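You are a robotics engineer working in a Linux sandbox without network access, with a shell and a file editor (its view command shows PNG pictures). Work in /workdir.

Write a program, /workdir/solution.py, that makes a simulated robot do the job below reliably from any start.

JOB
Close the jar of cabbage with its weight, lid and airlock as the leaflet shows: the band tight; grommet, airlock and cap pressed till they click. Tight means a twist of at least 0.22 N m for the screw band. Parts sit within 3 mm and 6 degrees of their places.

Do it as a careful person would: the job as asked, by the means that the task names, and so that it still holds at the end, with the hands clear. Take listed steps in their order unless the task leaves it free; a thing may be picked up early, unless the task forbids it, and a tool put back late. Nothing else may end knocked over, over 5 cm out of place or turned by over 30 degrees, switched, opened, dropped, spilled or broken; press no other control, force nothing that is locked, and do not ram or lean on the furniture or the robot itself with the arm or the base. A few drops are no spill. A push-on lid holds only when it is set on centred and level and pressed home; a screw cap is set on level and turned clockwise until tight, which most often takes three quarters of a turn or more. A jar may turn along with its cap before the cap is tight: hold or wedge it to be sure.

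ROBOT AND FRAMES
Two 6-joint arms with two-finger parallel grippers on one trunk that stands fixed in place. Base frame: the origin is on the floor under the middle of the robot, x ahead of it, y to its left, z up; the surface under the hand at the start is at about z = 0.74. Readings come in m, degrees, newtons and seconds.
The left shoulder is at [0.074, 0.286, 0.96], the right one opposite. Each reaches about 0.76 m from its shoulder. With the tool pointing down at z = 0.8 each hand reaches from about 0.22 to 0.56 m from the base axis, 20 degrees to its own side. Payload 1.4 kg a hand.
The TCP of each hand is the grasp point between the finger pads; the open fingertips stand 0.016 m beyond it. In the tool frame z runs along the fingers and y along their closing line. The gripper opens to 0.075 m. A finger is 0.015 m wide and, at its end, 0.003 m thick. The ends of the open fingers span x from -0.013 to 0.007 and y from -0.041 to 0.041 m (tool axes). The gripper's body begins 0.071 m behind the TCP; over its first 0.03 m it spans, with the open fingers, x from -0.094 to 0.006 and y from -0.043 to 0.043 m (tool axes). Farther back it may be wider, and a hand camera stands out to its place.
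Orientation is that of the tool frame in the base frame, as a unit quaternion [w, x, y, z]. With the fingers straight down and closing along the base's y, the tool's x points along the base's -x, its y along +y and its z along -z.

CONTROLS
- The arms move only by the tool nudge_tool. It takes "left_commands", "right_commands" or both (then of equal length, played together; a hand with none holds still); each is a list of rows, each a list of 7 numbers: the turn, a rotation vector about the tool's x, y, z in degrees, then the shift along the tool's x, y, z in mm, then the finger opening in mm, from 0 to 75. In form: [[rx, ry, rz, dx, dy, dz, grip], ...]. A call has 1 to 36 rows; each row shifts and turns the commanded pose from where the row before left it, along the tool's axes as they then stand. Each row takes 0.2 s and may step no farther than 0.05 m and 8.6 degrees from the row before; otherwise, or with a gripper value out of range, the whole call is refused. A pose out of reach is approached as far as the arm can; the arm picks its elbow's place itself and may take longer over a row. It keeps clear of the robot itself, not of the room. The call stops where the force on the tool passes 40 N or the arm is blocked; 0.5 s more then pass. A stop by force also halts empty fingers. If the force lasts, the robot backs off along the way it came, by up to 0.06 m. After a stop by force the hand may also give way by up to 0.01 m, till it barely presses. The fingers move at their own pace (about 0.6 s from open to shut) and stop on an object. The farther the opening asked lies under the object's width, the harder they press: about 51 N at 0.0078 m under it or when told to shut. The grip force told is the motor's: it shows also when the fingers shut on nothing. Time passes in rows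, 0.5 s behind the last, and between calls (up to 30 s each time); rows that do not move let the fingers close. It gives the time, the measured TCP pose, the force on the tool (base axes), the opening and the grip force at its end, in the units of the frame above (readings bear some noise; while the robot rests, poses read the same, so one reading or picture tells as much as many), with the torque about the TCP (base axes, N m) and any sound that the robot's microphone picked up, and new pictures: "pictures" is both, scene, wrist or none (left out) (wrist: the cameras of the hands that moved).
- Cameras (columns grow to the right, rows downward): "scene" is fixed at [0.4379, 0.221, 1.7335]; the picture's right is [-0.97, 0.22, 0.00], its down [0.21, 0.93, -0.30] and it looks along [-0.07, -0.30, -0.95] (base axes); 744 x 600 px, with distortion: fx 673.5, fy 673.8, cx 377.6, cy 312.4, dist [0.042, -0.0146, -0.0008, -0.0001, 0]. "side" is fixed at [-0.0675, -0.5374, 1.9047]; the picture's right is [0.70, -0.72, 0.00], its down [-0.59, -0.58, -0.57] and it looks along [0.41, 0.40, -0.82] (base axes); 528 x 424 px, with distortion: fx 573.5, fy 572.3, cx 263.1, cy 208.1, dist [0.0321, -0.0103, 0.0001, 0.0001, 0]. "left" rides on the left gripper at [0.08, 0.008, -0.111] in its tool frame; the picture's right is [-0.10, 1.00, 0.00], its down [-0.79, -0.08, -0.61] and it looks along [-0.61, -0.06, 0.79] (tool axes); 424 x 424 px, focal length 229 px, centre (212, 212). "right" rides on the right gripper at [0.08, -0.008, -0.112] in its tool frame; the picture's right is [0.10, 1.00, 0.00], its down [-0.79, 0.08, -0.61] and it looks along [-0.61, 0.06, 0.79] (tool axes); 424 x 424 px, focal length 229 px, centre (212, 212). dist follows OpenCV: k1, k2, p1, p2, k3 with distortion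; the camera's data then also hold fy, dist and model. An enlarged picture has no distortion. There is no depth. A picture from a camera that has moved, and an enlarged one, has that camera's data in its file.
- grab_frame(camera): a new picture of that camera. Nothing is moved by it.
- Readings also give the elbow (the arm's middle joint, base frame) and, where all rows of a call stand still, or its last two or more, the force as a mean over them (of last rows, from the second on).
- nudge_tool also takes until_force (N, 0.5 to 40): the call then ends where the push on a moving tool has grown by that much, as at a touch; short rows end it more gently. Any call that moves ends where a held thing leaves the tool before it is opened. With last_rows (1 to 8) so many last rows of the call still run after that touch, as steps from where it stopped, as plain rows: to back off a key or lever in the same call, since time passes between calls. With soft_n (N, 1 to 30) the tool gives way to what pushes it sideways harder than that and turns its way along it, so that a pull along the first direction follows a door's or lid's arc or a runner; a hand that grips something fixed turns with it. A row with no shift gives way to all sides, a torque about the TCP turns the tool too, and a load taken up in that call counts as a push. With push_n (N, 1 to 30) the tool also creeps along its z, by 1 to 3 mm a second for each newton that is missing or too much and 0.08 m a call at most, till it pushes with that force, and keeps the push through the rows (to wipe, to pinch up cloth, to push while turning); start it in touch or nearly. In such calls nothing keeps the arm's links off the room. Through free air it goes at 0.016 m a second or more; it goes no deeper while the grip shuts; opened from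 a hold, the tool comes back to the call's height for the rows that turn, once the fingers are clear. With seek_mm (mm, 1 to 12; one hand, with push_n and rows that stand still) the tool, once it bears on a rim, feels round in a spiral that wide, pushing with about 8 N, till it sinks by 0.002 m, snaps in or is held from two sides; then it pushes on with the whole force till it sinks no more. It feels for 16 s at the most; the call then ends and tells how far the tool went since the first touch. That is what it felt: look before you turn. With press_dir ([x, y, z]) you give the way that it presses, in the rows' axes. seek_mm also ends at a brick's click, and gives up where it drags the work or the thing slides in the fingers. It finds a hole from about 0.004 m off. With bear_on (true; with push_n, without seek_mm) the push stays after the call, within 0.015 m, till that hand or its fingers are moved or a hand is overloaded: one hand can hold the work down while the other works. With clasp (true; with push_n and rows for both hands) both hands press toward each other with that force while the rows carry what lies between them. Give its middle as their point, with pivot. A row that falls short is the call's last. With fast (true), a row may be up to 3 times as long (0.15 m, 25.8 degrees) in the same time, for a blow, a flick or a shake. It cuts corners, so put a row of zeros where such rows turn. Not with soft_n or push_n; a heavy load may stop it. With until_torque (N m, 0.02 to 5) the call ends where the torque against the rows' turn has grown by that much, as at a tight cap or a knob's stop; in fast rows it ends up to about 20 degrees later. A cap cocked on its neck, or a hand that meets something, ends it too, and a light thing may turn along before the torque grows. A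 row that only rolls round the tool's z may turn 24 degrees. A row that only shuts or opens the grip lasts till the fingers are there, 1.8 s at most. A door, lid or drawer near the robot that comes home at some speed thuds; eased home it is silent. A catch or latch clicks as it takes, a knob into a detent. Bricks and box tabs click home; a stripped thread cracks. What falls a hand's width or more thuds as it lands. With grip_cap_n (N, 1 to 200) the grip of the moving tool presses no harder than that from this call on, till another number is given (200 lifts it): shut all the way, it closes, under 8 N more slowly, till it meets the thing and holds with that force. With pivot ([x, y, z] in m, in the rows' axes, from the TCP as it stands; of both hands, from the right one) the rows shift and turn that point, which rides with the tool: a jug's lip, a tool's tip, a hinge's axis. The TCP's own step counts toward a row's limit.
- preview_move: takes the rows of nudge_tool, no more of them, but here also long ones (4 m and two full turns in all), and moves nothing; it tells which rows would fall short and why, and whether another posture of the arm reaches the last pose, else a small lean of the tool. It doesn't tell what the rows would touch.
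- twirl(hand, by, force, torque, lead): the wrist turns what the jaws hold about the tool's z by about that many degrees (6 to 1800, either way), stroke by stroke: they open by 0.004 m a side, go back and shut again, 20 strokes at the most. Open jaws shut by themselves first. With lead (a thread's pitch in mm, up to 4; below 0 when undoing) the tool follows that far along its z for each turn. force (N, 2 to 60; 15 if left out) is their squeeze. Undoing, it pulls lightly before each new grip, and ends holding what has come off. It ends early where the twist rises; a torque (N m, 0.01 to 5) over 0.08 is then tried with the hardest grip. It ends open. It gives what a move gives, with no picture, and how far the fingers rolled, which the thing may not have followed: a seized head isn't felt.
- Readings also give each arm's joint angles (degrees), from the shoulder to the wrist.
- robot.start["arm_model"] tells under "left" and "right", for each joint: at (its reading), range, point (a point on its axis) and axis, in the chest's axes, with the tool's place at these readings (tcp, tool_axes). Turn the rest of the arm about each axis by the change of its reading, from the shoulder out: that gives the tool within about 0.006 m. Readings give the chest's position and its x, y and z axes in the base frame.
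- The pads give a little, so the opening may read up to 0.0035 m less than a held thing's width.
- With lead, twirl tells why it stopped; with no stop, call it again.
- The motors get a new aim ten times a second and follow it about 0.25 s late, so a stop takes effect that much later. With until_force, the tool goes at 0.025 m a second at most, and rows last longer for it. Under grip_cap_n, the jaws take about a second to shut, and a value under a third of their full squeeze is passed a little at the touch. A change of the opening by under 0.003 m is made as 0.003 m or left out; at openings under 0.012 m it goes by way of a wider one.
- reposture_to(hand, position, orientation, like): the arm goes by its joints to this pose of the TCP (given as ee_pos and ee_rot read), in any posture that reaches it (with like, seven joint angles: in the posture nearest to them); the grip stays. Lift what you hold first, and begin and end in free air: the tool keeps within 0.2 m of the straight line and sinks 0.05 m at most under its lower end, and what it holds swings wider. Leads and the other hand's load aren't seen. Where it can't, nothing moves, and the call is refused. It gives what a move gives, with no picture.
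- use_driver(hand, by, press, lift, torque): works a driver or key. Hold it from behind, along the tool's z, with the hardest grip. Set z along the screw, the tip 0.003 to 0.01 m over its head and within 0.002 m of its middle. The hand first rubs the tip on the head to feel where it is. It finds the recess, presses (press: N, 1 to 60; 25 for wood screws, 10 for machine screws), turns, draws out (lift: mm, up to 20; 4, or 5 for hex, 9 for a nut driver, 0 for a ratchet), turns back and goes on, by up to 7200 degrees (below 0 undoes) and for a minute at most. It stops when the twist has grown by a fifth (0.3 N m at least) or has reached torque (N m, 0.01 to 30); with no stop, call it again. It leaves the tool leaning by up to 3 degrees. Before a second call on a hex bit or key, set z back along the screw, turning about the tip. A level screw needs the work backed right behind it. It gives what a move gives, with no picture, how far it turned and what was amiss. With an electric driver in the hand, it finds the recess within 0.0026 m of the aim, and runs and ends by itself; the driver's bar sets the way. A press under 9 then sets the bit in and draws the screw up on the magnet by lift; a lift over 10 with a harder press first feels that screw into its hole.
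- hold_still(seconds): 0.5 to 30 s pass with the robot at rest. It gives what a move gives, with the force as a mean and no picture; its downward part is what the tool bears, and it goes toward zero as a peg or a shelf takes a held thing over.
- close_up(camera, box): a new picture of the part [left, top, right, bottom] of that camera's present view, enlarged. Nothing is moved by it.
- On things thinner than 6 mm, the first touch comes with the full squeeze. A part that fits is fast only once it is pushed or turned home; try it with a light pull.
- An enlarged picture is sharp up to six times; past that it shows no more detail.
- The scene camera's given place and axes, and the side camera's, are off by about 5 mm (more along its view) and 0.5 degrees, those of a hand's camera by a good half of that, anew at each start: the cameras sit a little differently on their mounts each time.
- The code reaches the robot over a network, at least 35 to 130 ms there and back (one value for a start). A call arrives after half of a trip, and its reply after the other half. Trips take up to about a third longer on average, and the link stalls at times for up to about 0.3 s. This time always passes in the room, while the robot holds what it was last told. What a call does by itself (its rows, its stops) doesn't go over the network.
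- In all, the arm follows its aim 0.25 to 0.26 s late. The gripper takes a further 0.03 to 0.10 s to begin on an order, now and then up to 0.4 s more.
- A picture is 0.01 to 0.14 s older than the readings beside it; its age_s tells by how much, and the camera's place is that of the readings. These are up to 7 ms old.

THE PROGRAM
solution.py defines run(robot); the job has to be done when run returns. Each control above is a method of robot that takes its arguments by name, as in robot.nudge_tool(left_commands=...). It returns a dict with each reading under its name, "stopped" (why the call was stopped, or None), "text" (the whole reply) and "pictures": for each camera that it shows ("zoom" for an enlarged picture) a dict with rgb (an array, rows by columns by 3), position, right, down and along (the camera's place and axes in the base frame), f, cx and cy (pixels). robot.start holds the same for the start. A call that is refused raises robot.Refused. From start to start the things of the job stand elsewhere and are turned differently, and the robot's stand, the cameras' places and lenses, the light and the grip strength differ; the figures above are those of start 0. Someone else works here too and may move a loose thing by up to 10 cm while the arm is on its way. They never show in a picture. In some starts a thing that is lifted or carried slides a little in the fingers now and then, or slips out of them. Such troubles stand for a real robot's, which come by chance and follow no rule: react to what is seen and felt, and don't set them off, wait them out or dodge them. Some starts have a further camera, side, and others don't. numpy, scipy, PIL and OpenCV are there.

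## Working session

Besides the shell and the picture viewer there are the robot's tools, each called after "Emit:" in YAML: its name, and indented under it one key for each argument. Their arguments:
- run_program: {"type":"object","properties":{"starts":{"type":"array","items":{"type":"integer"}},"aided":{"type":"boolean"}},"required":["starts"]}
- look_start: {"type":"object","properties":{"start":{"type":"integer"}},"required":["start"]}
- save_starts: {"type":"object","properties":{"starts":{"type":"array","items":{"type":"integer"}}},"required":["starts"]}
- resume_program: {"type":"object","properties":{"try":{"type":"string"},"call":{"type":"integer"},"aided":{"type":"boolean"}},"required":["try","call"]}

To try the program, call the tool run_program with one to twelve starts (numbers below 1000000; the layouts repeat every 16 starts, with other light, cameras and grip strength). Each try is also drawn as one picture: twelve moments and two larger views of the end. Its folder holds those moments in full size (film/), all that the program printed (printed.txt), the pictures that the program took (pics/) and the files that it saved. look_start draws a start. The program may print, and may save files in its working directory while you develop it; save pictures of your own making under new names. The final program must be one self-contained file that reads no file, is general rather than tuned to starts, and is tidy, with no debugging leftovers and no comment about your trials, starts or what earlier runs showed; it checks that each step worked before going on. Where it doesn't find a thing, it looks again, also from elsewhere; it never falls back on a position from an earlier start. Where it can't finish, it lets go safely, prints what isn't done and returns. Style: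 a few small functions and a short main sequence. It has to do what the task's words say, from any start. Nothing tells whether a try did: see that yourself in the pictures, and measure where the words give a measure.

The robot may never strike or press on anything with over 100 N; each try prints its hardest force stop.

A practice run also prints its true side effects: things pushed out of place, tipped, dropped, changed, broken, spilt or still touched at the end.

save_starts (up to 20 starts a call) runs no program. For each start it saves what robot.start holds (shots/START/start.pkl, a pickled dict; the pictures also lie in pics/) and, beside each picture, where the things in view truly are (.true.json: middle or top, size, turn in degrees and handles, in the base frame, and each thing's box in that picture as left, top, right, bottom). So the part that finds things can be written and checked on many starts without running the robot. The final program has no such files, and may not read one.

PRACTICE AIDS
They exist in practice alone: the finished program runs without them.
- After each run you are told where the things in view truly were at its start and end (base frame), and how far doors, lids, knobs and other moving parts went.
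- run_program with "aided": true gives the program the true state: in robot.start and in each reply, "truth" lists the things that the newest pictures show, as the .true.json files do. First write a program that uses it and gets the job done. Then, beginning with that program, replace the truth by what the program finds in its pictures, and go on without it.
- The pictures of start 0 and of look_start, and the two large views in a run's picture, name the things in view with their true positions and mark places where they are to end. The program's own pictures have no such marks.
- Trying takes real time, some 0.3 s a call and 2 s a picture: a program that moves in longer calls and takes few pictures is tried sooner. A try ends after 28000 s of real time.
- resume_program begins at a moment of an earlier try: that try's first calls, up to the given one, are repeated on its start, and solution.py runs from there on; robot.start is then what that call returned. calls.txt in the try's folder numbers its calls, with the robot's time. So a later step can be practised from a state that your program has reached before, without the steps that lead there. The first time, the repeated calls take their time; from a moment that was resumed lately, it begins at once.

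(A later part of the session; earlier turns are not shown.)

```bash
cd /workdir && cat src/d_parts.py src/e_room.py src/f_arm.py
```

```text
# ---------------------------------------------------------------- the things of the job

SHAPES = {
    'jar': Turned([(0, 0, -1), (48, 0, 0), (48, 87, 0), (47, 95, 0), (43.8, 102.7, 0), (38.4, 109, 0), (32.4, 113.5, 0),
                   (26, 117.4, 0.8), (26, 162, 0.25), (22.3, 162, -1), (22.3, 137.7, -1), (21, 137.7, 0.6), (0, 137.7, 0)],
                  [(48, 0, 113), (28, 113, 158, 22.3), (26, 158, 162, 22.3)],
                  [(0, 0), (45, 0), (45, 90), (38, 106), (20.5, 117), (20.5, 137), (0, 137)]),
    'weight': Turned([(0, 0, 0), (18.6, 0, 0), (20.1, 0.6, 0), (21, 2, 0), (21, 9.3, 0), (20.1, 10.7, 0), (18.6, 11.2, 0),
                      (7, 11.2, 0.4), (7, 19.6, 0), (6.4, 20.8, 0), (5, 21.3, 0), (0, 21.3, 0)], [(21, 0, 11), (7, 11, 21)]),
    'ring': Turned([(19, 0, 0.7), (20.1, 0, 0.7), (21.5, 5, 0.3), (26, 5, 0.7), (26, 9, 0.7), (19, 9, 0.7)],
                   [(21.5, 0, 5, 19), (26, 5, 9, 19)]),
    'lid': Turned([(8, 0, 0.7), (17, 0, 0.7), (18, 5, 0.3), (26, 5, 0.7), (26, 6.9, 0.7), (12.5, 6.9, 0.5),
                   (12.5, 15.9, 0.7), (8, 15.9, 0.7)], [(18, 0, 5), (26, 5, 7), (12.5, 7, 16)]),
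    'band': Turned([(27.9, 0, 0.7), (30, 0, 0.7), (30, 17, 0), (29.1, 21, 0.7), (21.1, 21, 0.7), (21.1, 18, 0.7),
                    (27.5, 18, 0.1)], [(30, 0, 21)]),
    'grommet': Turned([(4.6, 0, 0.7), (6.1, 0, 0.7), (6.95, 2.8, 0), (6.95, 7.9, 0.3), (10.3, 7.9, 0.7), (10.3, 16.7, 0.7),
                       (5.7, 16.7, 0.7)], [(7, 0, 8), (10.3, 8, 17)]),
    'body': Turned([(0, 0, 0), (3.1, 0, 0.3), (4.4, 1.8, 0), (4.4, 14, 0.3), (12, 14, 0.6), (17, 20, 0.7), (17, 74, 0.5),
                    (14.2, 74, 0.5), (14.2, 20, -1), (3.9, 20, 0), (3.9, 53.4, 0), (2.8, 56, 0.8), (0, 56, 0)],
                   [(4.5, 0, 14), (14, 14, 17), (17, 17, 74)],
                   [(0, 0), (3.1, 0), (4.4, 1.8), (4.4, 14), (12, 14), (17, 20), (3.9, 20), (3.9, 53.4), (2.8, 56), (0, 56)]),
    'bell': Turned([(9, 0, 0.7), (11, 0, 0.7), (11, 30, 0), (10.85, 31.7, 0.3), (9.6, 32, 0), (0, 32, 0), (0, 30, 0),
                    (9, 30, 0)], [(11, 0, 32)]),
    'cap': Turned([(18.4, 0, 0.7), (20.5, 0, 0.7), (20.5, 11, 0), (20.3, 12.1, 0.7), (0, 12.1, 0), (0, 9, 0),
                   (17.5, 9, 0.2)], [(20.5, 0, 12)]),
    'lid board': Board(0.18), 'airlock board': Board(0.14), 'leaflet': Leaflet()}

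PARTS = ['weight', 'ring', 'lid', 'band', 'grommet', 'body', 'bell', 'cap']
BOARDS = ['lid board', 'airlock board']
RESTS = {'weight': [0, 143, 180], 'ring': [0, 180], 'lid': [0, 180], 'band': [0, 90, 180], 'grommet': [0, 63, 90, 180],
         'body': [0, 90, 180], 'bell': [0, 90, 180], 'cap': [0, 90, 180]}  # tilts at which they lie on the flat
WOOD = np.array([210, 183, 143])
COLOURS = {  # from shade to glare, in a light in which the boards look like WOOD
    'jar': [(70, 35, 52), (135, 70, 105), (200, 150, 178)],
    'weight': [(150, 135, 105), (205, 190, 155), (223, 207, 176), (232, 224, 208)],
    'ring': [(150, 65, 22), (205, 105, 45), (227, 143, 83), (228, 175, 135)],
    'lid': [(70, 68, 66), (140, 136, 130), (231, 226, 216), (250, 250, 250)],
    'band': [(80, 60, 18), (128, 98, 29), (200, 165, 70), (233, 221, 177)],
    'grommet': [(20, 18, 17), (45, 42, 40), (100, 94, 88)],
    'body': [(120, 128, 128), (166, 176, 173), (235, 235, 232)],
    'bell': [(35, 65, 100), (81, 131, 174), (125, 167, 192), (174, 195, 210)],
    'cap': [(130, 25, 20), (196, 59, 42), (225, 129, 119), (230, 175, 168)],
    'leaflet': [(150, 148, 142), (235, 231, 222)],
    **dict.fromkeys(BOARDS, [(70, 52, 32), (150, 125, 90), WOOD, (226, 206, 175)])}


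# ---------------------------------------------------------------- what stands where

class Room(dict):
    """The known poses of the things, by name."""

    def gap(self, P):
        """How far points are from the table, the things on it and the robot's stand."""
        gap = np.minimum(P[..., 2] - TABLE, box_gap(P - [0, 0, 0.6], np.array([0.14, 0.45, 0.31])))
        for name, T in self.items():
            near = norm(P - T[:3, 3]) < SHAPES[name].size + 0.07
            gap[near] = np.minimum(gap[near], SHAPES[name].gap(carry(np.linalg.inv(T), P[near])))
        return gap

    def without(self, name):
        return Room({other: T for other, T in self.items() if other != name})

    def ground(self):
        return Room({name: self[name] for name in BOARDS if name in self})

    def props(self, name, T):
        """How many other things a part touches, the table counted in."""
        P = carry(T, SHAPES[name].hull)
        gaps = [SHAPES[other].gap(carry(np.linalg.inv(S), P)) for other, S in self.items() if other != name]
        return sum(gap.min() < 4 * MM for gap in gaps + [P[:, 2] - TABLE])

    def rested(self, name, T, eye):
        """The pose, moved along the line of sight till the thing lies on the table or on a board."""
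        shape, down = SHAPES[name], unit(T[:3, 3] - eye)
        if name not in PARTS:
            return shifted(T, down * (TABLE + shape.height / 2 - T[2, 3]) / down[2])
        hull = shape.hull
        if name in ('grommet', 'body') and T[2, 2] > 0.98 and self.ground().gap(T[None, :3, 3] * [1, 1, 0] + UP * (TABLE + 0.009)) < 0:
            hull = hull[norm(hull[:, :2]) > shape.bulk[0, 0] + MM]
        steps = np.arange(-0.05, 0.05, 0.5 * MM)[:, None] * down
        free = self.ground().gap(carry(T, hull) + steps[:, None]).min(1) > -0.6 * MM
        return shifted(T, steps[max(np.argmin(np.r_[free, False]) - 2, 0)])


def silhouette(view, X):
    mask = np.zeros(view.rgb.shape[:2], np.uint8)
    return cv2.fillConvexPoly(mask, cv2.convexHull(np.clip(view.pixel(X), -9999, 9999).astype(np.int32)), 1) > 0


def balance(view, room):
    """The gains that make the boards in view look like WOOD."""
    tops = [silhouette(view, carry(room[b], SHAPES[b].hull)) for b in BOARDS if b in room]
    pixels = view.rgb[np.any(tops, 0) & (likeness(view.rgb, COLOURS[BOARDS[0]], 0.08) > 0.3)] if tops else []
    return WOOD / np.median(pixels, 0) if len(pixels) > 300 else np.ones(3)


def plain(view, region, tolerance):
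    """How near each pixel is to the commonest colour of a region, in light or shade."""
    return likeness(view.rgb, np.median(view.rgb[region], 0) * np.array([[0.3], [1.1]]), tolerance)


def spots(view, room, name):
    """Points on the table where the colour of a thing stands out, the likeliest first."""
    shape, far = SHAPES[name], 0.9 if name == 'leaflet' else 0.78
    area = silhouette(view, np.array([[x, y, TABLE] for x in (0.15, far) for y in (-0.6, 0.6)]))
    if not area.any():
        return
    background = plain(view, area, 0.04)
    _, labels, sizes, _ = cv2.connectedComponentsWithStats(cv2.erode(np.uint8(background > 0.4), np.ones((3, 3))))
    large = np.isin(labels, 1 + np.flatnonzero(sizes[1:, 4] > 0.2 * sizes[1:, 4].max(initial=0)))
    if large.any():
        area &= cv2.fillConvexPoly(np.zeros(area.shape, np.uint8), cv2.convexHull(cv2.findNonZero(np.uint8(large))), 1) > 0
    for other, T in room.items():
        covered = silhouette(view, carry(T, SHAPES[other].hull * 1.08))
        if other in BOARDS and name not in BOARDS and covered.any():
            background = np.maximum(background, plain(view, covered, 0.025) * cv2.dilate(np.uint8(covered), np.ones((7, 7))))
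        elif other != name:
            area &= ~covered
    width = (0.04 if name == 'jar' else shape.size) * view.scale(np.array([0.45, 0, TABLE]))
    score = area * likeness(view.rgb, COLOURS[name], 0.045 if name in PARTS else 0.07) * (1 - background)
    score = cv2.GaussianBlur(np.float32(score), (0, 0), 0.45 * width)
    while score.max() > 0.06:
        u = np.unravel_index(score.argmax(), score.shape)[::-1]
        yield view.at_height(np.array(u, float), TABLE + (0.018 if name in PARTS else shape.height / 2))
        cv2.circle(score, tuple(map(int, u)), int(1.5 * width), 0, -1)


def attitudes(name):
    """The orientations in which a thing may be found."""
    if name not in PARTS:
        return rot(np.outer({'jar': [0], 'leaflet': np.arange(-60, 61, 2)}.get(name, np.arange(0, 90, 2)), UP) * RAD)
    tilts = np.linspace(0, np.pi, 2 * int(np.clip(SHAPES[name].size / 0.0035, 5, 10)) + 1)
    axes = [np.sin(t) * heading(az) + np.cos(t) * UP for t in tilts
            for az in np.linspace(0, 2 * np.pi, 1 + int(2 * len(tilts) * np.sin(t)), endpoint=False)]
    return posed(np.zeros(3), np.array(axes))[:, :3, :3]


def polish(view, room, name, T):
    """Fits a part that rests on the table to a view from afar, and marks down poses in which it would hardly stay."""
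    shape = SHAPES[name]
    if abs(T[2, 2]) < 0.999:
        T = fit([view], shape, T, belief(0.006, 0.2, axis=T[:3, 2]), slack=2 * MM).pose
    axis, sway, tilt = T[:3, 2], 0.1, angle(T[:3, 2], UP) / RAD
    rest = min(RESTS[name], key=lambda r: abs(r - tilt))
    if abs(rest - tilt) < 13:
        axis, sway = unit(axis * [1, 1, 0]) * np.sin(rest * RAD) + UP * np.cos(rest * RAD), 0.02 if rest % 180 else 0.005
    T = sweep(view, shape, [room.rested(name, posed(T[:3, 3], axis), view.eye)], 2 * MM, 0.2)[0]
    match = fit([view], shape, T, belief([0.01, 0.01, 0.001], sway, axis=axis), slack=0.8 * MM)
    if sway < 0.1:
        odds = 0.9 if rest > 90 else 1.0
    else:
        odds = 0.8 if room.props(name, match.pose) > 1 else 0.4
    return match._replace(evidence=match.evidence - (1 - odds) * abs(match.evidence))


def recognise(view, room, name, spot):
    """The pose of a thing near a spot that suits the view best."""
    shape = SHAPES[name]
    if name == 'leaflet':
        view.rgb = cv2.morphologyEx(view.rgb, cv2.MORPH_CLOSE, np.ones((9, 9)))
    if name not in ('body', 'jar'):
        view.favour(COLOURS[name])
    poses = sweep(view, shape, frame(attitudes(name), spot), min(0.9 * shape.size, 0.15))
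    tried = [T for T in poses if abs(T[2, 2]) > 0.999 and name in PARTS]
    for T in poses[:80]:
        if len(tried) < (14 if name in PARTS else 4) and all(norm(difference(T, S) * np.repeat([250, 3], 3)) > 1 for S in tried):
            tried.append(T)
    if name in PARTS:
        matches = [polish(view, room, name, T) for T in tried]
    else:
        prior = belief([0.02, 0.02, 0.015 if name in BOARDS else 1e-3], 1e-4, 1e-4 if name == 'jar' else 0.1)
        matches = [fit([view], shape, room.rested(name, T, view.eye), prior, slack=shape.step) for T in tried]
    return max(matches, key=lambda match: match.evidence)


class Camera:
    """A fixed camera, with what is known of the error in its place and of its colour cast."""

    def __init__(self, robot, name):
        self.robot, self.name, self.wide = robot, name, View(robot.start['pictures'][name])
        self.told, self.shift, self.gains = self.wide.camera, np.zeros(3), np.ones(3)

    def place(self, told=None):
        return shifted(self.told, self.shift)

    def screens(self):
        return []

    def look(self, centre=None, radius=None):
        """A picture of a ball of space, or of all that the camera sees."""
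        self.wide.camera = self.place()
        box = [0, 0, *self.wide.extent.tolist()] if centre is None else self.wide.box(centre, radius)
        if box is None:
            raise Failed(f'the place is out of the {self.name} camera\'s sight')
        view = View(self.robot.close_up(camera=self.name, box=box)['pictures']['zoom'], self.gains)
        view.camera = self.place(view.camera)
        view.screens = self.screens()
        return view

    def look_at(self, room, name, margin=8 * MM):
        """A picture of one thing (of the jar, its upper end), with the others as screens."""
        centre, radius = room[name][:3, 3], SHAPES[name].size + margin
        if name == 'jar':
            centre, radius = centre + 0.045 * UP, 0.055 + margin
        view = self.look(centre, radius)
        view.screens += [(SHAPES[other], T) for other, T in room.items() if other not in (name, 'leaflet')
                         and norm(np.cross(T[:3, 3] - centre, unit(view.eye - centre))) < radius + SHAPES[other].size]
        return view


# ---------------------------------------------------------------- moving an arm

STIFFNESS = np.array([80, 80, 80, 10, 10, 10.0])  # N m per radian


def hand_balls(opening):
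    """Balls (x, y, z, radius) in the tool frame that enclose the gripper and its camera, with a margin."""
    balls = []
    for z in (16, 12, 8, 3, -3, -10, -19, -30, -42, -56):
        back, thick = Fingers.section(z)
        balls += [(x, s * (opening / 2 / MM + y), z, (16 - z) / 16) for s in (1, -1) for y in (0, thick)
                  for x in np.linspace(back, 6, 3 + int(-back / 14))]
    balls += [(x, y, -86, 22) for x in (-82, -57, -32, -7) for y in (-32, 0, 32)]
    balls += [(-44, 0, -120, 42), (-44, 0, -160, 42), (20, 0, -128, 16), (55, 0, -125, 16), (92, 0, -122, 26)]
    return np.array(balls) * MM


class Arm(Camera):
    """One arm with its camera: where it is told to be, where it truly is, and what it holds."""

    def __init__(self, robot, side):
        super().__init__(robot, side)
        self.side, self.other = side, None
        self.note(robot.start)
        self.aim, self.meant, self.grip, self.load = self.joints, self.joints, self.width, None
        self.offsets, self.lead, self.sightings = np.zeros(6), np.zeros(6), []
        self.mount = self.told_mount = np.linalg.inv(fk(side, self.joints)) @ self.told

    def note(self, reply):
        self.reply, self.width = reply, reply[self.side + '_width']
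        self.joints = ik(self.side, read_pose(reply, self.side))

    def pose(self, q=None):
        """The true pose of the tool when the joints read q."""
        return shifted(fk(self.side, (self.joints if q is None else q) + self.offsets), self.shift)

    @property
    def goal(self):
        """Where the command means the tool to be."""
        return self.pose(self.meant)

    def solve(self, T):
        return ik(self.side, shifted(T, -self.shift)) - self.offsets

    def balls(self, q, opening, load=None):
        """Centres and radii of balls that enclose the arm, the hand and a load (name, pose in the tool frame)."""
        *joints, tool = chain(self.side, q + self.offsets)
        hand = hand_balls(opening)
        if load:
            hand = np.r_[hand, np.c_[carry(load[1], SHAPES[load[0]].hull[::2]), 0 * SHAPES[load[0]].hull[::2, 0]]]
        elbow, wrist, knuckle = (F[..., None, :3, 3] for F in joints[2:5])
        links = [elbow + np.linspace(0, 1, 5)[:, None] * (wrist - elbow), knuckle]
        return np.concatenate([carry(tool, hand[:, :3]), *links], -2) + self.shift, np.r_[hand[:, 3], [0.05] * 6]

    def clearance(self, room, q, opening, load=None, mind_other=True):
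        """The least gap between the arm in the postures q and all around it."""
        centres, radii = self.balls(q, opening, load)
        gaps = room.gap(centres) - radii
        if mind_other:
            theirs, their_radii = self.other.balls(self.other.joints, self.other.grip)
            distance, nearest = cKDTree(theirs).query(centres, distance_upper_bound=0.16)
            gaps = np.minimum(gaps, distance - np.r_[their_radii, 0][nearest] - radii - 0.025)
        return gaps.min(-1)

    def play(self, path, pace=30 * MM, **options):
        """Runs the command through these postures, pace a row at most. Tells whether it got to the end."""
        aims = [self.aim]
        for q in path:
            poses = fk(self.side, np.linspace(aims[-1], q, 9))
            step = 8 * np.abs([difference(A, B) for A, B in zip(poses, poses[1:])]).max(0)
            aims += list(np.linspace(aims[-1], q, 2 + int(max(norm(step[:3]) / pace, norm(step[3:]) / min(0.12, 6 * pace))))[1:])
        poses = fk(self.side, np.array(aims))
        steps = np.linalg.inv(poses[:-1]) @ poses[1:]
        rows = np.c_[rotvec(steps[:, :3, :3]) / RAD, steps[:, :3, 3] / MM, np.full(len(steps), np.clip(self.grip / MM, 0, 75))]
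        for first in range(0, len(rows), 36):
            self.note(self.robot.nudge_tool(**{self.side + '_commands': rows[first:first + 36].tolist()}, **options))
            if self.reply['stopped'] or 'now the measured one' in self.reply['text']:
                self.aim, self.meant, self.lead = self.joints, self.joints, np.zeros(6)
                return False
        self.aim, self.meant = aims[-1], aims[-1] - self.lead
        return True

    def move(self, path, pace=30 * MM, **options):
        if not self.play(path, pace, **options):
            raise Failed(f'the {self.side} arm was stopped on its way')

    def glide(self, T, pace=8 * MM, **options):
        """Moves the tool straight to T."""
        path = self.solve(between(self.goal, T, np.linspace(0, 1, 2 + int(norm(difference(T, self.goal)[:3]) / pace))[1:]))
        self.move(np.clip(path + self.lead, *(LIMITS + [RAD, -RAD]).T), 1.5 * pace, **options)

    def settle(self, T, tolerance=0.8 * MM, tries=10):
        """Brings the tool to T through free air, against the joints' friction and sag."""
        self.glide(T)
        for _ in range(tries):
            if norm(difference(T, self.pose()) * [1, 1, 0.7, 0.03, 0.03, 0.03]) < tolerance:
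                break
            self.correct(difference(T, self.pose()))
            self.glide(T)

    def correct(self, error):
        """Lets the command lead the goal by this much more, sparing the shoulder, which sticks the most."""
        J, weights = jacobian(self.side, self.joints), np.repeat([1, 0.01], 3)
        step = np.linalg.solve(J.T * weights @ J + np.diag([0, 0.01, 0, 0, 0, 0]) + 1e-5 * np.eye(6), J.T * weights @ error)
        self.lead = np.clip(self.lead + step, -3 * RAD, 3 * RAD)

    def set_grip(self, opening, force=None):
        self.grip = opening
        self.move([self.aim], **({'grip_cap_n': force} if force else {}))

    def detours(self, q):
        """The posture q, postures above and behind it, and a tucked one."""
        T = self.pose(q)
        ways = self.solve(np.array([shifted(T, up * UP - back * T[:3, 2]) for up, back in
                                    ((0.05, 0), (0.11, 0), (0, 0.06), (0.07, 0.06), (0.18, 0.04), (0.25, 0.1))]))
        return [q, *ways[leeway(ways) > 2 * RAD], np.r_[q[0], np.radians([-15, 85, 70, 0, 0])]]

    def travel(self, room, goal):
        """Goes to a posture by the shortest way that keeps clear of everything."""
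        known = {}

        def gap(a, b):
            key = a.tobytes() + b.tobytes()
            if key not in known:
                postures = np.linspace(a, b, 2 + int(np.abs(b - a).max() / (2 * RAD)))
                known[key] = self.clearance(room, postures, self.grip, self.load).min()
            return known[key]

        wanted = min(0.015, 0.9 * gap(self.joints, self.joints), 0.9 * gap(goal, goal)) - 0.1 * MM
        ways = [[self.joints, a, b, goal] for a in self.detours(self.joints) for b in self.detours(goal)]
        for way in sorted(ways, key=lambda way: norm(np.diff(way, axis=0) * [2, 2, 2, 1, 1, 0.5]).sum()):
            if all(gap(a, b) > wanted - 0.15 * abs(wanted) for a, b in zip(way, way[1:])):
                self.lead = np.zeros(6)
                return self.move(np.repeat(way[1:], 2, 0)[:-1])
        raise Failed(f'the {self.side} arm has no clear way')

    def park(self, room):
        rest = np.radians([80 * SIDES[self.side], -15, 95, 70, 0, 0])
        if np.abs(self.joints - rest).max() > 3 * RAD:
            self.travel(room, rest)

    def vantages(self, room, point, dips, distances):
        """Postures from which the hand's camera sees a point, and its lines of sight."""
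        az, dip, distance = (v.ravel() for v in np.meshgrid(np.arange(-120, 121, 10) * RAD, np.radians(dips), distances))
        sights = heading(az) * np.cos(dip)[:, None] - UP * np.sin(dip)[:, None]
        R = leaning(az, 68 * RAD - dip)
        q = self.solve(frame(R, point - distance[:, None] * sights - R @ self.mount[:3, 3]))
        good = np.flatnonzero(leeway(q) > 5 * RAD)
        good = good[self.clearance(room, q[good], self.grip) > 0.02] if len(good) else good
        return q[good], sights[good]

    def place(self, told=None):
        if told is not None:
            self.joints = ik(self.side, told @ np.linalg.inv(self.told_mount))
        return self.pose() @ self.mount

    def screens(self):
        return [(Fingers(arm.width), arm.pose()) for arm in (self, self.other)]

    def find_fingers(self):
        """Corrects the camera's place on the hand by the outline of the fingers."""
        self.set_grip(0.04)
        view = self.look(self.pose()[:3, 3], 0.04)
        T, fingers, view.screens = self.pose(), Fingers(self.width), []
        tried = sweep(view, fingers, [shifted(T, view.R[:, 2] * d * MM) for d in (-6, -3, 0, 3, 6)], 0.01)
        match = max((fit([view], fingers, S, belief(0.005, 1e-4)) for S in tried), key=lambda m: m.evidence)
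        if match.share > 0.4:
            self.mount = shifted(self.mount, (T - match.pose)[:3, 3] @ T[:3, :3])

    def find_itself(self, room):
        """Corrects the arm's pose by the boards that its camera sees. Tells whether it saw one."""
        view, count = self.look(), len(self.sightings)
        view.favour(COLOURS[BOARDS[0]])
        doubt = 0.07 if not count else 0.03 if count < 3 else 0.012
        for name, T in room.ground().items():
            if view.outline(SHAPES[name], T)[-1] > 0.6:
                turns = [turned(T, UP * a * doubt, T[:3, 3]) for a in np.linspace(-2, 2, 9)]
                tried = sweep(view, SHAPES[name], [shifted(S, view.R[:, 2] * d * doubt) for S in turns for d in (-0.3, 0, 0.3)], doubt)
                match = max((fit([view], SHAPES[name], S, belief(0.03, 0.1, 0.1), slack=4 * MM) for S in tried[:3]), key=lambda m: m.evidence)
                match = fit([view], SHAPES[name], match.pose, belief(0.03, 0.1, 0.1))
                if match.share > 0.55:
                    self.sightings.append((self.joints, np.linalg.inv(self.pose()) @ match.pose, T))
        if len(self.sightings) > count:
            self.calibrate()
            view.camera = self.place()
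            self.gains = self.gains * balance(view, room)
        return len(self.sightings) > count

    def calibrate(self):
        """Fits joint offsets and a shift to the sightings, those from postures like the present one counting most."""
        q, seen, true = map(np.array, zip(*self.sightings))
        spread = np.outer(0.4 + norm(q - self.joints), [2 * MM, 2 * MM, 1.2 * MM, 0.004, 0.004, 0.008])

        def misfit(x):
            T = shifted(fk(self.side, q + x[:6]), x[6:]) @ seen
            errors = np.c_[(T - true)[:, :3, 3], rotvec(T[:, :3, :3] @ np.swapaxes(true[:, :3, :3], 1, 2))]
            return np.r_[(errors / spread).ravel(), x / np.r_[np.radians([1.5, 1.5, 1.5, 5, 5, 5]), [0.02] * 3]]

        x = least_squares(misfit, np.r_[self.offsets, self.shift], loss='soft_l1').x
        self.offsets, self.shift = x[:6], x[6:]
```

```bash
cd /workdir && cat src/g_plan.py src/h_work.py; for f in mk.sh wrap.py common.py p6.py p7.py lib.py fake.py ed.py; do echo "#### $f"; cat dev/$f; done
```

```text
# ---------------------------------------------------------------- choosing a grasp

Hold = namedtuple('Hold', 'height offset width force')  # where the pads meet a part (mm) and how hard (N)
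HOLDS = {'weight': Hold(18, 0, 14, 25), 'ring': Hold(7, 22.5, 7, 15), 'lid': Hold(13, 0, 25, 25),
         'band': Hold(14, 0, 60, 25), 'grommet': Hold(14, 0, 20.6, 15), 'body': Hold(64, 0, 34, 15),
         'bell': Hold(28, 0, 22, 10), 'cap': Hold(8, 0, 41, 15)}

# what a part sits on; the heights of its foot above that one's foot (mm): at the first touch, when let go, and when home
Seat = namedtuple('Seat', 'base touch release home')
SEATS = {'weight': Seat('jar', 162, 141, 137.7), 'ring': Seat('jar', 162, 160, 157), 'lid': Seat('ring', 9, 4, 4),
         'band': Seat('jar', 168, 154, 150), 'grommet': Seat('lid', 16, 12, 8), 'body': Seat('grommet', 16.7, 10, 2.7),
         'bell': Seat('body', 74, 52, 26), 'cap': Seat('body', 74, 70, 64)}

Move = namedtuple('Move', 'arm pick put place')  # tool poses in the part's frame, and where the part goes (None: its seat)


def seat_pose(room, name, height):
    """The pose of a part whose foot stands this many mm above the foot of its base."""
    base = SEATS[name].base
    mouth = carry(room[base], UP * SHAPES[base].height / 2)
    return frame(p=mouth + UP * (height * MM - SHAPES[base].height + SHAPES[name].height / 2))


def spread(name):
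    """The opening with which the fingers go round a part."""
    return min(HOLDS[name].width + (10 if name in ('weight', 'ring') else 14), 75) * MM


def grasps(name):
    """Tool poses in a part's frame, by way of holding it and by spin about its axis, and the merit of each way."""
    hold = HOLDS[name]
    lean, depth, offset = (v.ravel() for v in np.meshgrid(np.arange(-140, 141, 5) * RAD, np.array([2.5, 4, 6, 8.5, 12]) * MM,
                                                          np.unique([hold.offset, -hold.offset]) * MM))
    R = leaning(0 * lean, lean)
    tcp = UP * (hold.height * MM - SHAPES[name].height / 2) + R[:, :, 1] * offset[:, None] + R[:, :, 2] * (depth[:, None] - 16 * MM)
    spins = frame(rot(np.outer(np.arange(0, 360, 12) * RAD, UP)))
    return spins @ frame(R, tcp)[:, None], 0.4 * np.log(depth / MM) - 0.8 * np.abs(lean - 15 * RAD)


def rate(arm, room, name, T):
    """How well each grasp serves to take a part at T or to leave it there; -inf where it can't."""
    poses = T @ grasps(name)[0]
    stops = [arm.solve(shifted(poses, up * UP - back * poses[..., :3, 2])) for up, back in ((0, 0), (0, 0.025), (0, 0.06), (0.04, 0))]
    free = leeway(np.array(stops)).min(0)
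    gap = np.where((free > 2 * RAD) & (poses[..., 2, 2] < 0.2), 3 * MM, -1.0)
    around, rest = Room(room, **{name: T}), room.without(name)
    for q, things, opening in [(stops[0], Room(), spread(name)), *[(q, around, spread(name)) for q in stops[:3]],
                               *[(q, rest, HOLDS[name].width * MM) for q in stops[::3]]]:
        alive = gap > 0.5 * MM
        if alive.any():
            gap[alive] = np.minimum(gap[alive], arm.clearance(things, q[alive], opening, mind_other=False))
    wrist = 0.5 * stops[0][..., 4] ** 2 + 0.15 * stops[0][..., 5] ** 2
    return np.where(gap > 0.5 * MM, 0.3 * gap / MM + 3 * np.minimum(free, 0.15) - wrist, -np.inf)


def plan(arms, room, name):
    """The best way to take a part to its seat."""
    G, merit = grasps(name)
    here, there = ([rate(arm, room, name, T) for arm in arms] for T in (room[name], seat_pose(room, name, SEATS[name].release)))
    value = np.max(here, 2) + np.max(there, 2) + merit
    a, w = np.unravel_index(value.argmax(), value.shape)
    if value[a, w] == -np.inf:
        raise Failed(f'no way to grasp the {name}')
    return Move(arms[a], G[w, here[a][w].argmax()], G[w, there[a][w].argmax()], None)


# ---------------------------------------------------------------- finding the things

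def find(camera, room, name, overview):
    matches = []
    for _, spot in zip(range(4), spots(overview, room, name)):
        matches.append(recognise(camera.look(spot, max(0.06, 1.3 * SHAPES[name].size)), room, name, spot))
        if matches[-1].share > 0.7 or name in ('leaflet', 'jar'):
            break
    return max(matches, key=lambda m: m.evidence).pose


def survey(scene):
    room, overview = Room(), scene.look()
    for name in BOARDS:
        room[name] = find(scene, room, name, overview)
    sight = np.mean([unit(room[name][:3, 3] - overview.eye) for name in BOARDS], 0)
    scene.gains = balance(overview, room)
    scene.shift = sight / sight[2] * np.average([TABLE + Board.height / 2 - room[name][2, 3] for name in BOARDS], weights=[2, 1])
    overview = scene.look()
    for name in BOARDS:
        room[name] = room.rested(name, shifted(room[name], scene.shift), overview.eye)
    for name in ['leaflet', 'jar', 'cap', 'bell', 'ring', 'band', 'lid', 'weight', 'body', 'grommet']:
        room[name] = find(scene, room, name, overview)
    return room


def warm_up(arm, room):
    """Finds the errors of an arm's readings by looking at the boards from several postures."""
    arm.find_fingers()
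    near, far = sorted(room.ground().values(), key=lambda T: -T[1, 3] * SIDES[arm.side])
    for board, dip, distance, swing in ((near, 55, 0.38, 0), (near, 40, 0.3, 35), (far, 45, 0.34, 0), (near, 55, 0.28, -25)):
        postures, sights = arm.vantages(room, board[:3, 3], dip + np.array([-10, 0, 10]), [distance, distance + 0.05])
        if len(postures):
            wish = rot(swing * RAD * UP) @ unit((board[:3, 3] - shoulder(arm.side)) * [1, 1, 0]) - UP * np.tan(dip * RAD)
            arm.travel(room, postures[np.argmax(sights @ wish)])
            arm.find_itself(room)
    arm.park(room)


# ---------------------------------------------------------------- handling a part

def nearest_spin(T, G, tool):
    """The tool pose with the grasp G on a part at T, spun about the part's axis so as to be nearest to a given one."""
    M = G[:3, :3] @ tool[:3, :3].T @ T[:3, :3]
    return T @ frame(rot(UP * np.arctan2(M[0, 1] - M[1, 0], M[0, 0] + M[1, 1]))) @ G


def backed(T, distance):
    return shifted(T, -distance * T[:3, 2])


def take(room, name, move):
    arm, shape = move.arm, SHAPES[name]
    arm.other.park(room)
    arm.grip = spread(name)
    tool = room[name] @ move.pick
    arm.travel(room, arm.solve(backed(tool, 0.06)))
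    arm.find_itself(room)
    view = arm.look_at(room, name, 0.02)
    T = sweep(view, shape, [room[name]], 0.015, 0.3)[0]
    match = fit([view], shape, room.rested(name, T, view.eye), belief([0.005, 0.005, 0.001], 0.02, axis=T[:3, 2]))
    print(name, 'seen', match.share, difference(match.pose, room[name]) / np.repeat([MM, RAD], 3))
    room[name] = match.pose
    tool = nearest_spin(room[name], move.pick, tool)
    arm.glide(backed(tool, 0.025))
    arm.settle(backed(tool, 0.025), 1.5 * MM)
    arm.settle(backed(tool, 0.003), 1.5 * MM)
    arm.settle(tool)
    print(' at', difference(arm.pose(), tool) / np.repeat([MM, RAD], 3))
    arm.set_grip(0, HOLDS[name].force)
    arm.move([arm.aim] * 2)
    arm.load = name, np.linalg.inv(arm.pose()) @ room.pop(name)
    print(' width', arm.width / MM, arm.reply[arm.side + '_grip_force'])
    arm.glide(shifted(tool, 0.04 * UP))
    print(' width', arm.width / MM)


def watch(arm, room):
    """Puts an arm's camera where it sees the work on the jar from the side of the other one's."""
    point = (arm.other.pose() @ arm.other.load[1])[:3, 3] - 0.025 * UP
    theirs = unit((point - (arm.other.pose() @ arm.other.mount)[:3, 3]) * [1, 1, 0])
    arm.set_grip(0.075)
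    postures, sights = arm.vantages(room, point, [10, 20, 30], [0.24, 0.28, 0.33])
    if not len(postures):
        raise Failed(f'the {arm.side} arm finds no place to watch from')
    distances = norm((arm.pose(postures) @ arm.mount)[:, :3, 3] - point)
    arm.travel(room, postures[np.argmin((sights @ theirs) ** 2 + 2 * distances + 0.2 * postures[:, 4] ** 2 + np.abs(sights[:, 2] + 0.34))])


def with_load(room, arm):
    return Room(room, **{arm.load[0]: arm.pose() @ arm.load[1]}) if arm.load else room


def register(arm, room, name):
    """Corrects an arm's position by how its camera sees a thing."""
    view = arm.look_at(room, name, 0.012)
    match = fit([view], SHAPES[name], sweep(view, SHAPES[name], [room[name]], 0.01, 0.3)[0], belief(0.002, 0.005))
    print('  register', arm.side, name, round(match.share, 2), (room[name] - match.pose)[:3, 3] / MM)
    arm.shift = arm.shift + (room[name] - match.pose)[:3, 3]


def measure(arms, room, name):
    """The pose of a part by both hands' cameras."""
    views, T = [arm.look_at(room, name) for arm in arms], room[name]
    T = sweep(views[0], SHAPES[name], [T], 0.005, 0.25)[0]
    match = fit(views, SHAPES[name], T, belief(0.004, 0.1, axis=T[:3, 2]), slack=2.5 * MM)
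    match = fit(views, SHAPES[name], match.pose, belief(0.004, 0.1, axis=match.pose[:3, 2]), slack=MM)
    print('  measure', name, round(match.share, 2), difference(match.pose, room[name]) / np.repeat([MM, RAD], 3),
          'off seat', (match.pose - seat_pose(room, name, 0))[:3, 3] / MM, 'tilt', round(angle(match.pose[:3, 2], UP) / RAD, 1))
    return match


def over(arm, room, height):
    """The tool pose at which the held part is upright over its seat, its foot at this height."""
    name, held = arm.load
    return nearest_spin(seat_pose(room, name, height), np.linalg.inv(held), arm.goal)


def line_up(room, name, move):
    arm, seat = move.arm, SEATS[name]
    arms = arm, arm.other
    arm.travel(room, arm.solve(nearest_spin(seat_pose(room, name, seat.touch + 25), np.linalg.inv(arm.load[1]), move.put)))
    watch(arm.other, with_load(room, arm))
    for gap in (20, 8):
        for a in arms:
            register(a, with_load(room, arm), seat.base)
        match = measure(arms, with_load(room, arm), name)
        arm.load = name, np.linalg.inv(arm.pose()) @ match.pose
        arm.settle(over(arm, room, seat.touch + gap), 1.5 * MM)


def lower(arm, room, start, end):
    for height in np.linspace(start, end, 2 + int((start - end) / 2.5)):
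        T = over(arm, room, height)
        arm.glide(T)
        error = difference(T, arm.pose())
        print('   lower', round(height, 1), -error[:3] / MM, arm.reply[arm.side + '_force'])
        arm.correct(0.6 * error * [1, 1, height > SEATS[arm.load[0]].touch + 1, 0.5, 0.5, 0.5])


def press(arm, force):
    """Presses straight down with this force from where the tool is."""
    return arm.play([arm.joints + jacobian(arm.side, arm.joints)[:3].T @ (-force * UP) / STIFFNESS], 10 * MM)


def let_go(arm, room):
    name = arm.load[0]
    room[name], arm.load = arm.pose() @ arm.load[1], None
    arm.move([arm.joints + arm.lead], 10 * MM)
    arm.set_grip(spread(name))
    arm.glide(backed(arm.goal, 0.04))


#### mk.sh
#!/bin/bash
# usage: mk.sh probe.py  -> solution.py = src + probe + wrapper
cd /workdir; cat src/*.py $@ dev/wrap.py > solution.py; python3 -m py_compile solution.py
#### wrap.py


# ================================================================ dev wrapper
import pickle, contextlib, traceback, sys, time, zlib
np.set_printoptions(precision=2, suppress=True, linewidth=200)
TN={'fermenting jar':'jar','clay weight':'weight','sealing ring':'ring','pierced lid':'lid','screw band':'band','rubber grommet':'grommet','airlock body':'body','float bell':'bell','airlock cap':'cap','lid board':'lid board','airlock board':'airlock board','airlock leaflet':'leaflet'}
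class Spy:
    def __init__(s, robot):
        s._r = robot; s.start = robot.start; s.Refused = robot.Refused; s.n = 0; s.truth = {}
        s._f = open('log.pkl', 'wb'); s._put('start', {}, robot.start)
    def _put(s, name, kw, r):
        e = dict(r)
        if e.get('pictures'): e['pictures'] = {k: dict(p, rgb=cv2.imencode('.png', p['rgb'])[1]) for k, p in e['pictures'].items()}
        pickle.dump((name, kw, e), s._f); s._f.flush()
        for t in r.get('truth') or []:
            if t['name'] in TN: s.truth[TN[t['name']]] = t
    def __getattr__(s, name):
        def call(**kw):
            r = getattr(s._r, name)(**kw); s.n += 1; s._put(name, kw, r)
            if r.get('stopped'): print(f'  [{s.n}] stopped:', r['stopped'])
            return r
        return call
_main = run
def run(robot):
    global SPY
    with open('out.txt', 'w', buffering=1) as f, contextlib.redirect_stdout(f):
        SPY = Spy(robot); t0 = time.process_time()
        try: _main(SPY)
        except BaseException: traceback.print_exc(file=f)
        print('calls', SPY.n, 'cpu', round(time.process_time() - t0))
_vi = View.__init__
def _init(s, *a, **k): _vi(s, *a, **k); s.n = SPY.n if 'SPY' in globals() else 0
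View.__init__ = _init
_fit = fit
def fit(views, shape, T, prior, slack=1.5 * MM):
    m = _fit(views, shape, T, prior, slack); who = sys._getframe(1).f_code.co_name
    if who not in ('polish', '<genexpr>', 'recognise') and 'SPY' in globals():
        nm = lambda sh: next((k for k, v in SHAPES.items() if v is sh), None) or 2 * getattr(sh, 'half', 0)
        with open('fits.pkl', 'ab') as f:
            pickle.dump((who, nm(shape), [(v.n, v.camera, [(nm(a), b) for a, b in v.screens]) for v in views], T, tuple(m)), f)
    return m
#### common.py
def tell(name):
    SPY.grab_frame(camera='scene');t=SPY.truth[name];j=SPY.truth['jar']
    print(f'  TRUTH[{SPY.n}]',name,np.array(t['centre'])*1000-np.array(j['centre'])*[1000,1000,0]-[0,0,740],'tilt',t['tilt'],'yaw',t['yaw'],t['foot_top_z'],'jar',j['centre'],j['yaw'],j['tilt'])
def setup(robot):
    arms=[Arm(robot,s) for s in('right','left')];arms[0].other,arms[1].other=arms[1],arms[0]
    for a in arms: a.park(Room())
    global scene
    scene=Camera(robot,'scene');room=survey(scene);print('scene shift',scene.shift/MM)
    d=room['airlock board'][:3,3]-robot.truth['airlock board']['centre']
    for k in PARTS:
        t=robot.truth[k];print(k,(room[k][:3,3]-d-t['centre'])/MM,round(angle(room[k][:3,2],UP)/RAD),t['tilt'])
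        if t['tilt']==0 and room[k][2,2]<.999: room[k]=frame(p=t['centre']+d)
    for a in arms: warm_up(a,room)
    room['jar']=find(scene,room,'jar',scene.look())
    return arms,room
def save(arms,room,tag):
    pickle.dump(([{k:v for k,v in a.__dict__.items() if k not in('robot','other','wide')} for a in arms],dict(room),SPY.start,SPY.n),open(f'state_{tag}.pkl','wb'));print('SAVED',tag,SPY.n)
def restore(robot,path):
    A,R,start,n=pickle.load(open(path,'rb'));robot.start=start
    arms=[Arm(robot,s) for s in('right','left')];arms[0].other,arms[1].other=arms[1],arms[0]
    for a,d in zip(arms,A): a.__dict__.update(d)
    robot.n=n;open('first.txt','w').write(str(n))
    return arms,Room(R)
def bring(arms,room,name):
    m=plan(arms,room,name);print('=====',name,m.arm.side,round(angle(m.pick[:3,2],-UP)/RAD),SPY.n)
    m=m._replace(put=seat_pose(room,name,0)@m.put)
    take(room,name,m);assert m.arm.width>.003;line_up(room,name,m);tell(name);return m.arm
#### p6.py
def tell(name):
    SPY.grab_frame(camera='scene');t=SPY.truth[name];j=SPY.truth['jar']
    print(f'  TRUTH[{SPY.n}]',name,np.array(t['centre'])*1000-np.array(j['centre'])*[1000,1000,0]-[0,0,740],'tilt',t['tilt'],'yaw',t['yaw'],t['foot_top_z'],'jar',j['centre'],j['yaw'],j['tilt'])
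def setup(robot):
    arms=[Arm(robot,s) for s in('right','left')];arms[0].other,arms[1].other=arms[1],arms[0]
    for a in arms: a.park(Room())
    global scene
    scene=Camera(robot,'scene');room=survey(scene);print('scene shift',scene.shift/MM)
    d=room['airlock board'][:3,3]-robot.truth['airlock board']['centre']
    for k in PARTS:
        t=robot.truth[k];print(k,(room[k][:3,3]-d-t['centre'])/MM,round(angle(room[k][:3,2],UP)/RAD),t['tilt'])
        if t['tilt']==0 and room[k][2,2]<.999: room[k]=frame(p=t['centre']+d)
    for a in arms: warm_up(a,room)
    room['jar']=find(scene,room,'jar',scene.look())
    return arms,room
def save(arms,room,tag):
    pickle.dump(([{k:v for k,v in a.__dict__.items() if k not in('robot','other','wide')} for a in arms],dict(room),SPY.start,SPY.n),open(f'state_{tag}.pkl','wb'));print('SAVED',tag,SPY.n)
def restore(robot,path):
    A,R,start,n=pickle.load(open(path,'rb'));robot.start=start
    arms=[Arm(robot,s) for s in('right','left')];arms[0].other,arms[1].other=arms[1],arms[0]
    for a,d in zip(arms,A): a.__dict__.update(d)
    robot.n=n;open('first.txt','w').write(str(n))
    return arms,Room(R)
def bring(arms,room,name):
    m=plan(arms,room,name);print('=====',name,m.arm.side,round(angle(m.pick[:3,2],-UP)/RAD),SPY.n)
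    m=m._replace(put=seat_pose(room,name,0)@m.put)
    take(room,name,m);assert m.arm.width>.003;line_up(room,name,m);tell(name);return m.arm
def run(robot):
    arms,room=setup(robot);save(arms,room,'start')
    for name in PARTS[:3]:
        s=SEATS[name];arm=bring(arms,room,name);lower(arm,room,s.touch+6,s.release-1);tell(name)
        let_go(arm,room);tell(name)
        room[name]=seat_pose(room,name,s.home);room[name]=measure((arm,arm.other),room,name).pose
        save(arms,room,name)
#### p7.py
def ft(arm): return np.r_[arm.reply[arm.side+'_force'],arm.reply[arm.side+'_ft_torque']]
def run(robot):
    arms,room=restore(robot,'/workdir/runs/015_start10/state_turned.pkl');arm=arms[1];name='band'
    arm.other.park(with_load(room,arm))
    c=seat_pose(room,name,150)[:3,3];T0=arm.pose();T0[:2,3]+=(c-(T0@arm.load[1])[:3,3])[:2]
    A=np.arange(-150,151,5);q=arm.solve(np.array([turned(T0,UP*a*RAD,c) for a in A]));ok=(leeway(q)>6*RAD)&(arm.clearance(room,q,.075)>0);print(A[ok])
    lo,hi=A[ok].min()+10,A[ok].max()-10;now=0
    for stroke in range(5):
        z=arm.pose()[2,3];T0[2,3]=z
        arm.move([arm.joints]);arm.set_grip(.075)
        arm.move([arm.solve(turned(T0,UP*a*RAD,c)) for a in np.linspace(now,hi,20)]);arm.settle(turned(T0,UP*hi*RAD,c));arm.set_grip(0,25);tell(name)
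        for a in np.arange(hi-30,lo-1,-30):
            Q=[]
            for b in np.linspace(a+25,a,6):
                S=turned(T0,UP*b*RAD,c);S[2,3]=arm.pose()[2,3];q=arm.solve(S);Q.append(q+jacobian(arm.side,q)[:3].T@(-4*UP)/STIFFNESS)
            y=SPY.truth['jar']['yaw']
            arm.move(Q);now=a;print(a,difference(arm.pose(),S)/np.repeat([MM,RAD],3),ft(arm),arm.width,arm.reply['text'].count('\n'));tell(name)
            if abs(SPY.truth['jar']['yaw']-24)>10 or abs(difference(arm.pose(),S)[5])>6*RAD: save(arms,room,'tight');print(arm.reply['text']);return
        save(arms,room,f's{stroke}')
#### lib.py
import glob,pickle,sys,json,time,os
for _f in sorted(glob.glob('/workdir/src/*.py')): exec(compile(open(_f).read(),_f,'exec'))
sys.path.insert(0,'/workdir/dev')
from mont import mont
np.set_printoptions(precision=2,suppress=True,linewidth=200)
TN={'fermenting jar':'jar','clay weight':'weight','sealing ring':'ring','pierced lid':'lid','screw band':'band','rubber grommet':'grommet','airlock body':'body','float bell':'bell','airlock cap':'cap','lid board':'lid board','airlock board':'airlock board','airlock leaflet':'leaflet'}
def truth(n):
    t={}
    for k in (n%16,n%16+16):
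        for f in glob.glob(f'/workdir/shots/{k}/pics/*.true.json'):
            t.update({TN[x['name']]:x for x in json.load(open(f))['things'] if x['name'] in TN})
    return t
def overlay(v,items,crop=None,z=1,gamma=0.7):
    im=cv2.resize((255*(v.rgb/255.)**gamma).astype(np.uint8),None,fx=z,fy=z,interpolation=cv2.INTER_CUBIC)
    for sh,T in items:
        X,u,n,w,_=v.outline(sh,T)
        for p,k in zip((u+.5)*z-.5,w): cv2.circle(im,tuple(np.round(p*16).astype(int)),10,(0,255,0) if k>=1 else (255,0,255),-1,cv2.LINE_AA,4)
    if crop:
        sh,T=items[0];r=sh.size*v.scale(T[:3,3])*crop*z;c=v.pixel(T[:3,3])*z
        im=cv2.warpAffine(im,np.array([[1,0,int(r-c[0])],[0,1,int(r-c[1])]],float),(int(2*r),int(2*r)))
    return im
def grid(v,T,R,H,k=8,gamma=.7):
    a=T[:3,2];e=unit(np.cross(a,v.eye-T[:3,3]));r,h=np.meshgrid(np.arange(-R*k,R*k)/k,np.arange((H+5)*k,-5*k,-1)/k)
    u=v.pixel(T[:3,3]+(r[...,None]*e+(h[...,None]-H/2)*a)*MM).astype(np.float32)
    im=cv2.remap((255*(v.rgb/255)**gamma).astype(np.uint8),u,None,cv2.INTER_CUBIC)
    for hh in range(0,int(H)+5,5):
        y=int((H+5-hh)*k);cv2.putText(im,str(hh),(0,y+4),0,.4,(255,255,0))
        for rr in range(-int(R//5)*5,int(R),5): cv2.circle(im,(int((R+rr)*k),y),1,(255,0,0),-1)
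    return im
def sub(f,a,b):
    s=open(f).read();assert a in s,(f,a);open(f,'w').write(s.replace(a,b))
def dots(v,sh,T,crop=1.25,size=330,more=()):
    z=size/(2*crop*sh.size*v.scale(T[:3,3]));c=v.pixel(T[:3,3]);A=np.array([[z,0,size/2-c[0]*z],[0,z,size/2-c[1]*z]])
    im=cv2.warpAffine(np.clip(255*(v.rgb/255)**.8,0,255).astype(np.uint8),A,(size,size),flags=cv2.INTER_CUBIC)
    for sh,T in [(sh,T),*more]:
      X,u,n,w,_=v.outline(sh,T)
      if len(X)==0: continue
      sp=max(.13*sh.step*v.scale(T[:3,3]),1);o,s=v.crossings(u,n,int(2.5*sp)+2);m=(s*np.exp(-.5*(o/sp)**2)).max(1)
      for p,k in zip(u@A[:,:2].T+A[:,2],m): cv2.circle(im,tuple(np.round(p*16).astype(int)),20,(int(255*(1-k)),int(255*k),0),-1,cv2.LINE_AA,4)
    return im
def load(run):
    L=[];f=open(f'/workdir/runs/{run}/log.pkl','rb')
    while True:
        try: e=pickle.load(f)
        except Exception: return L
        for p in (e[2].get('pictures') or {}).values(): p['rgb']=cv2.imdecode(p['rgb'],1)
        L.append(e)
def fits(run):
    L=load(run);out=[];f=open(f'/workdir/runs/{run}/fits.pkl','rb');sh=lambda k:SHAPES[k] if isinstance(k,str) else Fingers(k)
    first=int(open(f'/workdir/runs/{run}/first.txt').read()) if os.path.exists(f'/workdir/runs/{run}/first.txt') else 0
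    while True:
        try: who,name,V,T,m=pickle.load(f)
        except EOFError: return out
        views=[]
        for n,C,S in V:
            v=View(L[n-first][2]['pictures']['zoom']);v.camera=C;v.screens=[(sh(a),b) for a,b in S];v.n=n;views.append(v)
        out.append((who,name,views,T,Match(*m)))
#### fake.py
"""Kinematic stand-in for the robot: catches plain coding errors before a run. usage: fake.py RUN (start pictures from that run)"""
import sys,os
exec(open('/workdir/dev/lib.py').read())
L=load(sys.argv[1]);os.makedirs('/tmp/fake',exist_ok=True);os.chdir('/tmp/fake')
class Replay:
    Refused=ValueError
    def __init__(s): s.start=L[0][2];s.k=0
    def __getattr__(s,name):
        def call(**kw):
            s.k+=1
            if s.k>=len(L) or L[s.k][0]!=name: raise SystemExit(f'replay ends at {s.k} {name}')
            return L[s.k][2]
        return call
g={};exec(compile(open('/workdir/solution.py').read(),'/workdir/solution.py','exec'),g);g['run'](Replay());print(open('out.txt').read())
#### ed.py
def sub(f,a,b):
    f='/workdir/'+f;s=open(f).read();assert a in s,(f,a);open(f,'w').write(s.replace(a,b))
def cut(f,a,b,new):
    f='/workdir/'+f;s=open(f).read();i=s.index(a);j=s.index(b,i+1) if b else len(s);open(f,'w').write(s[:i]+new+s[j:])
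```

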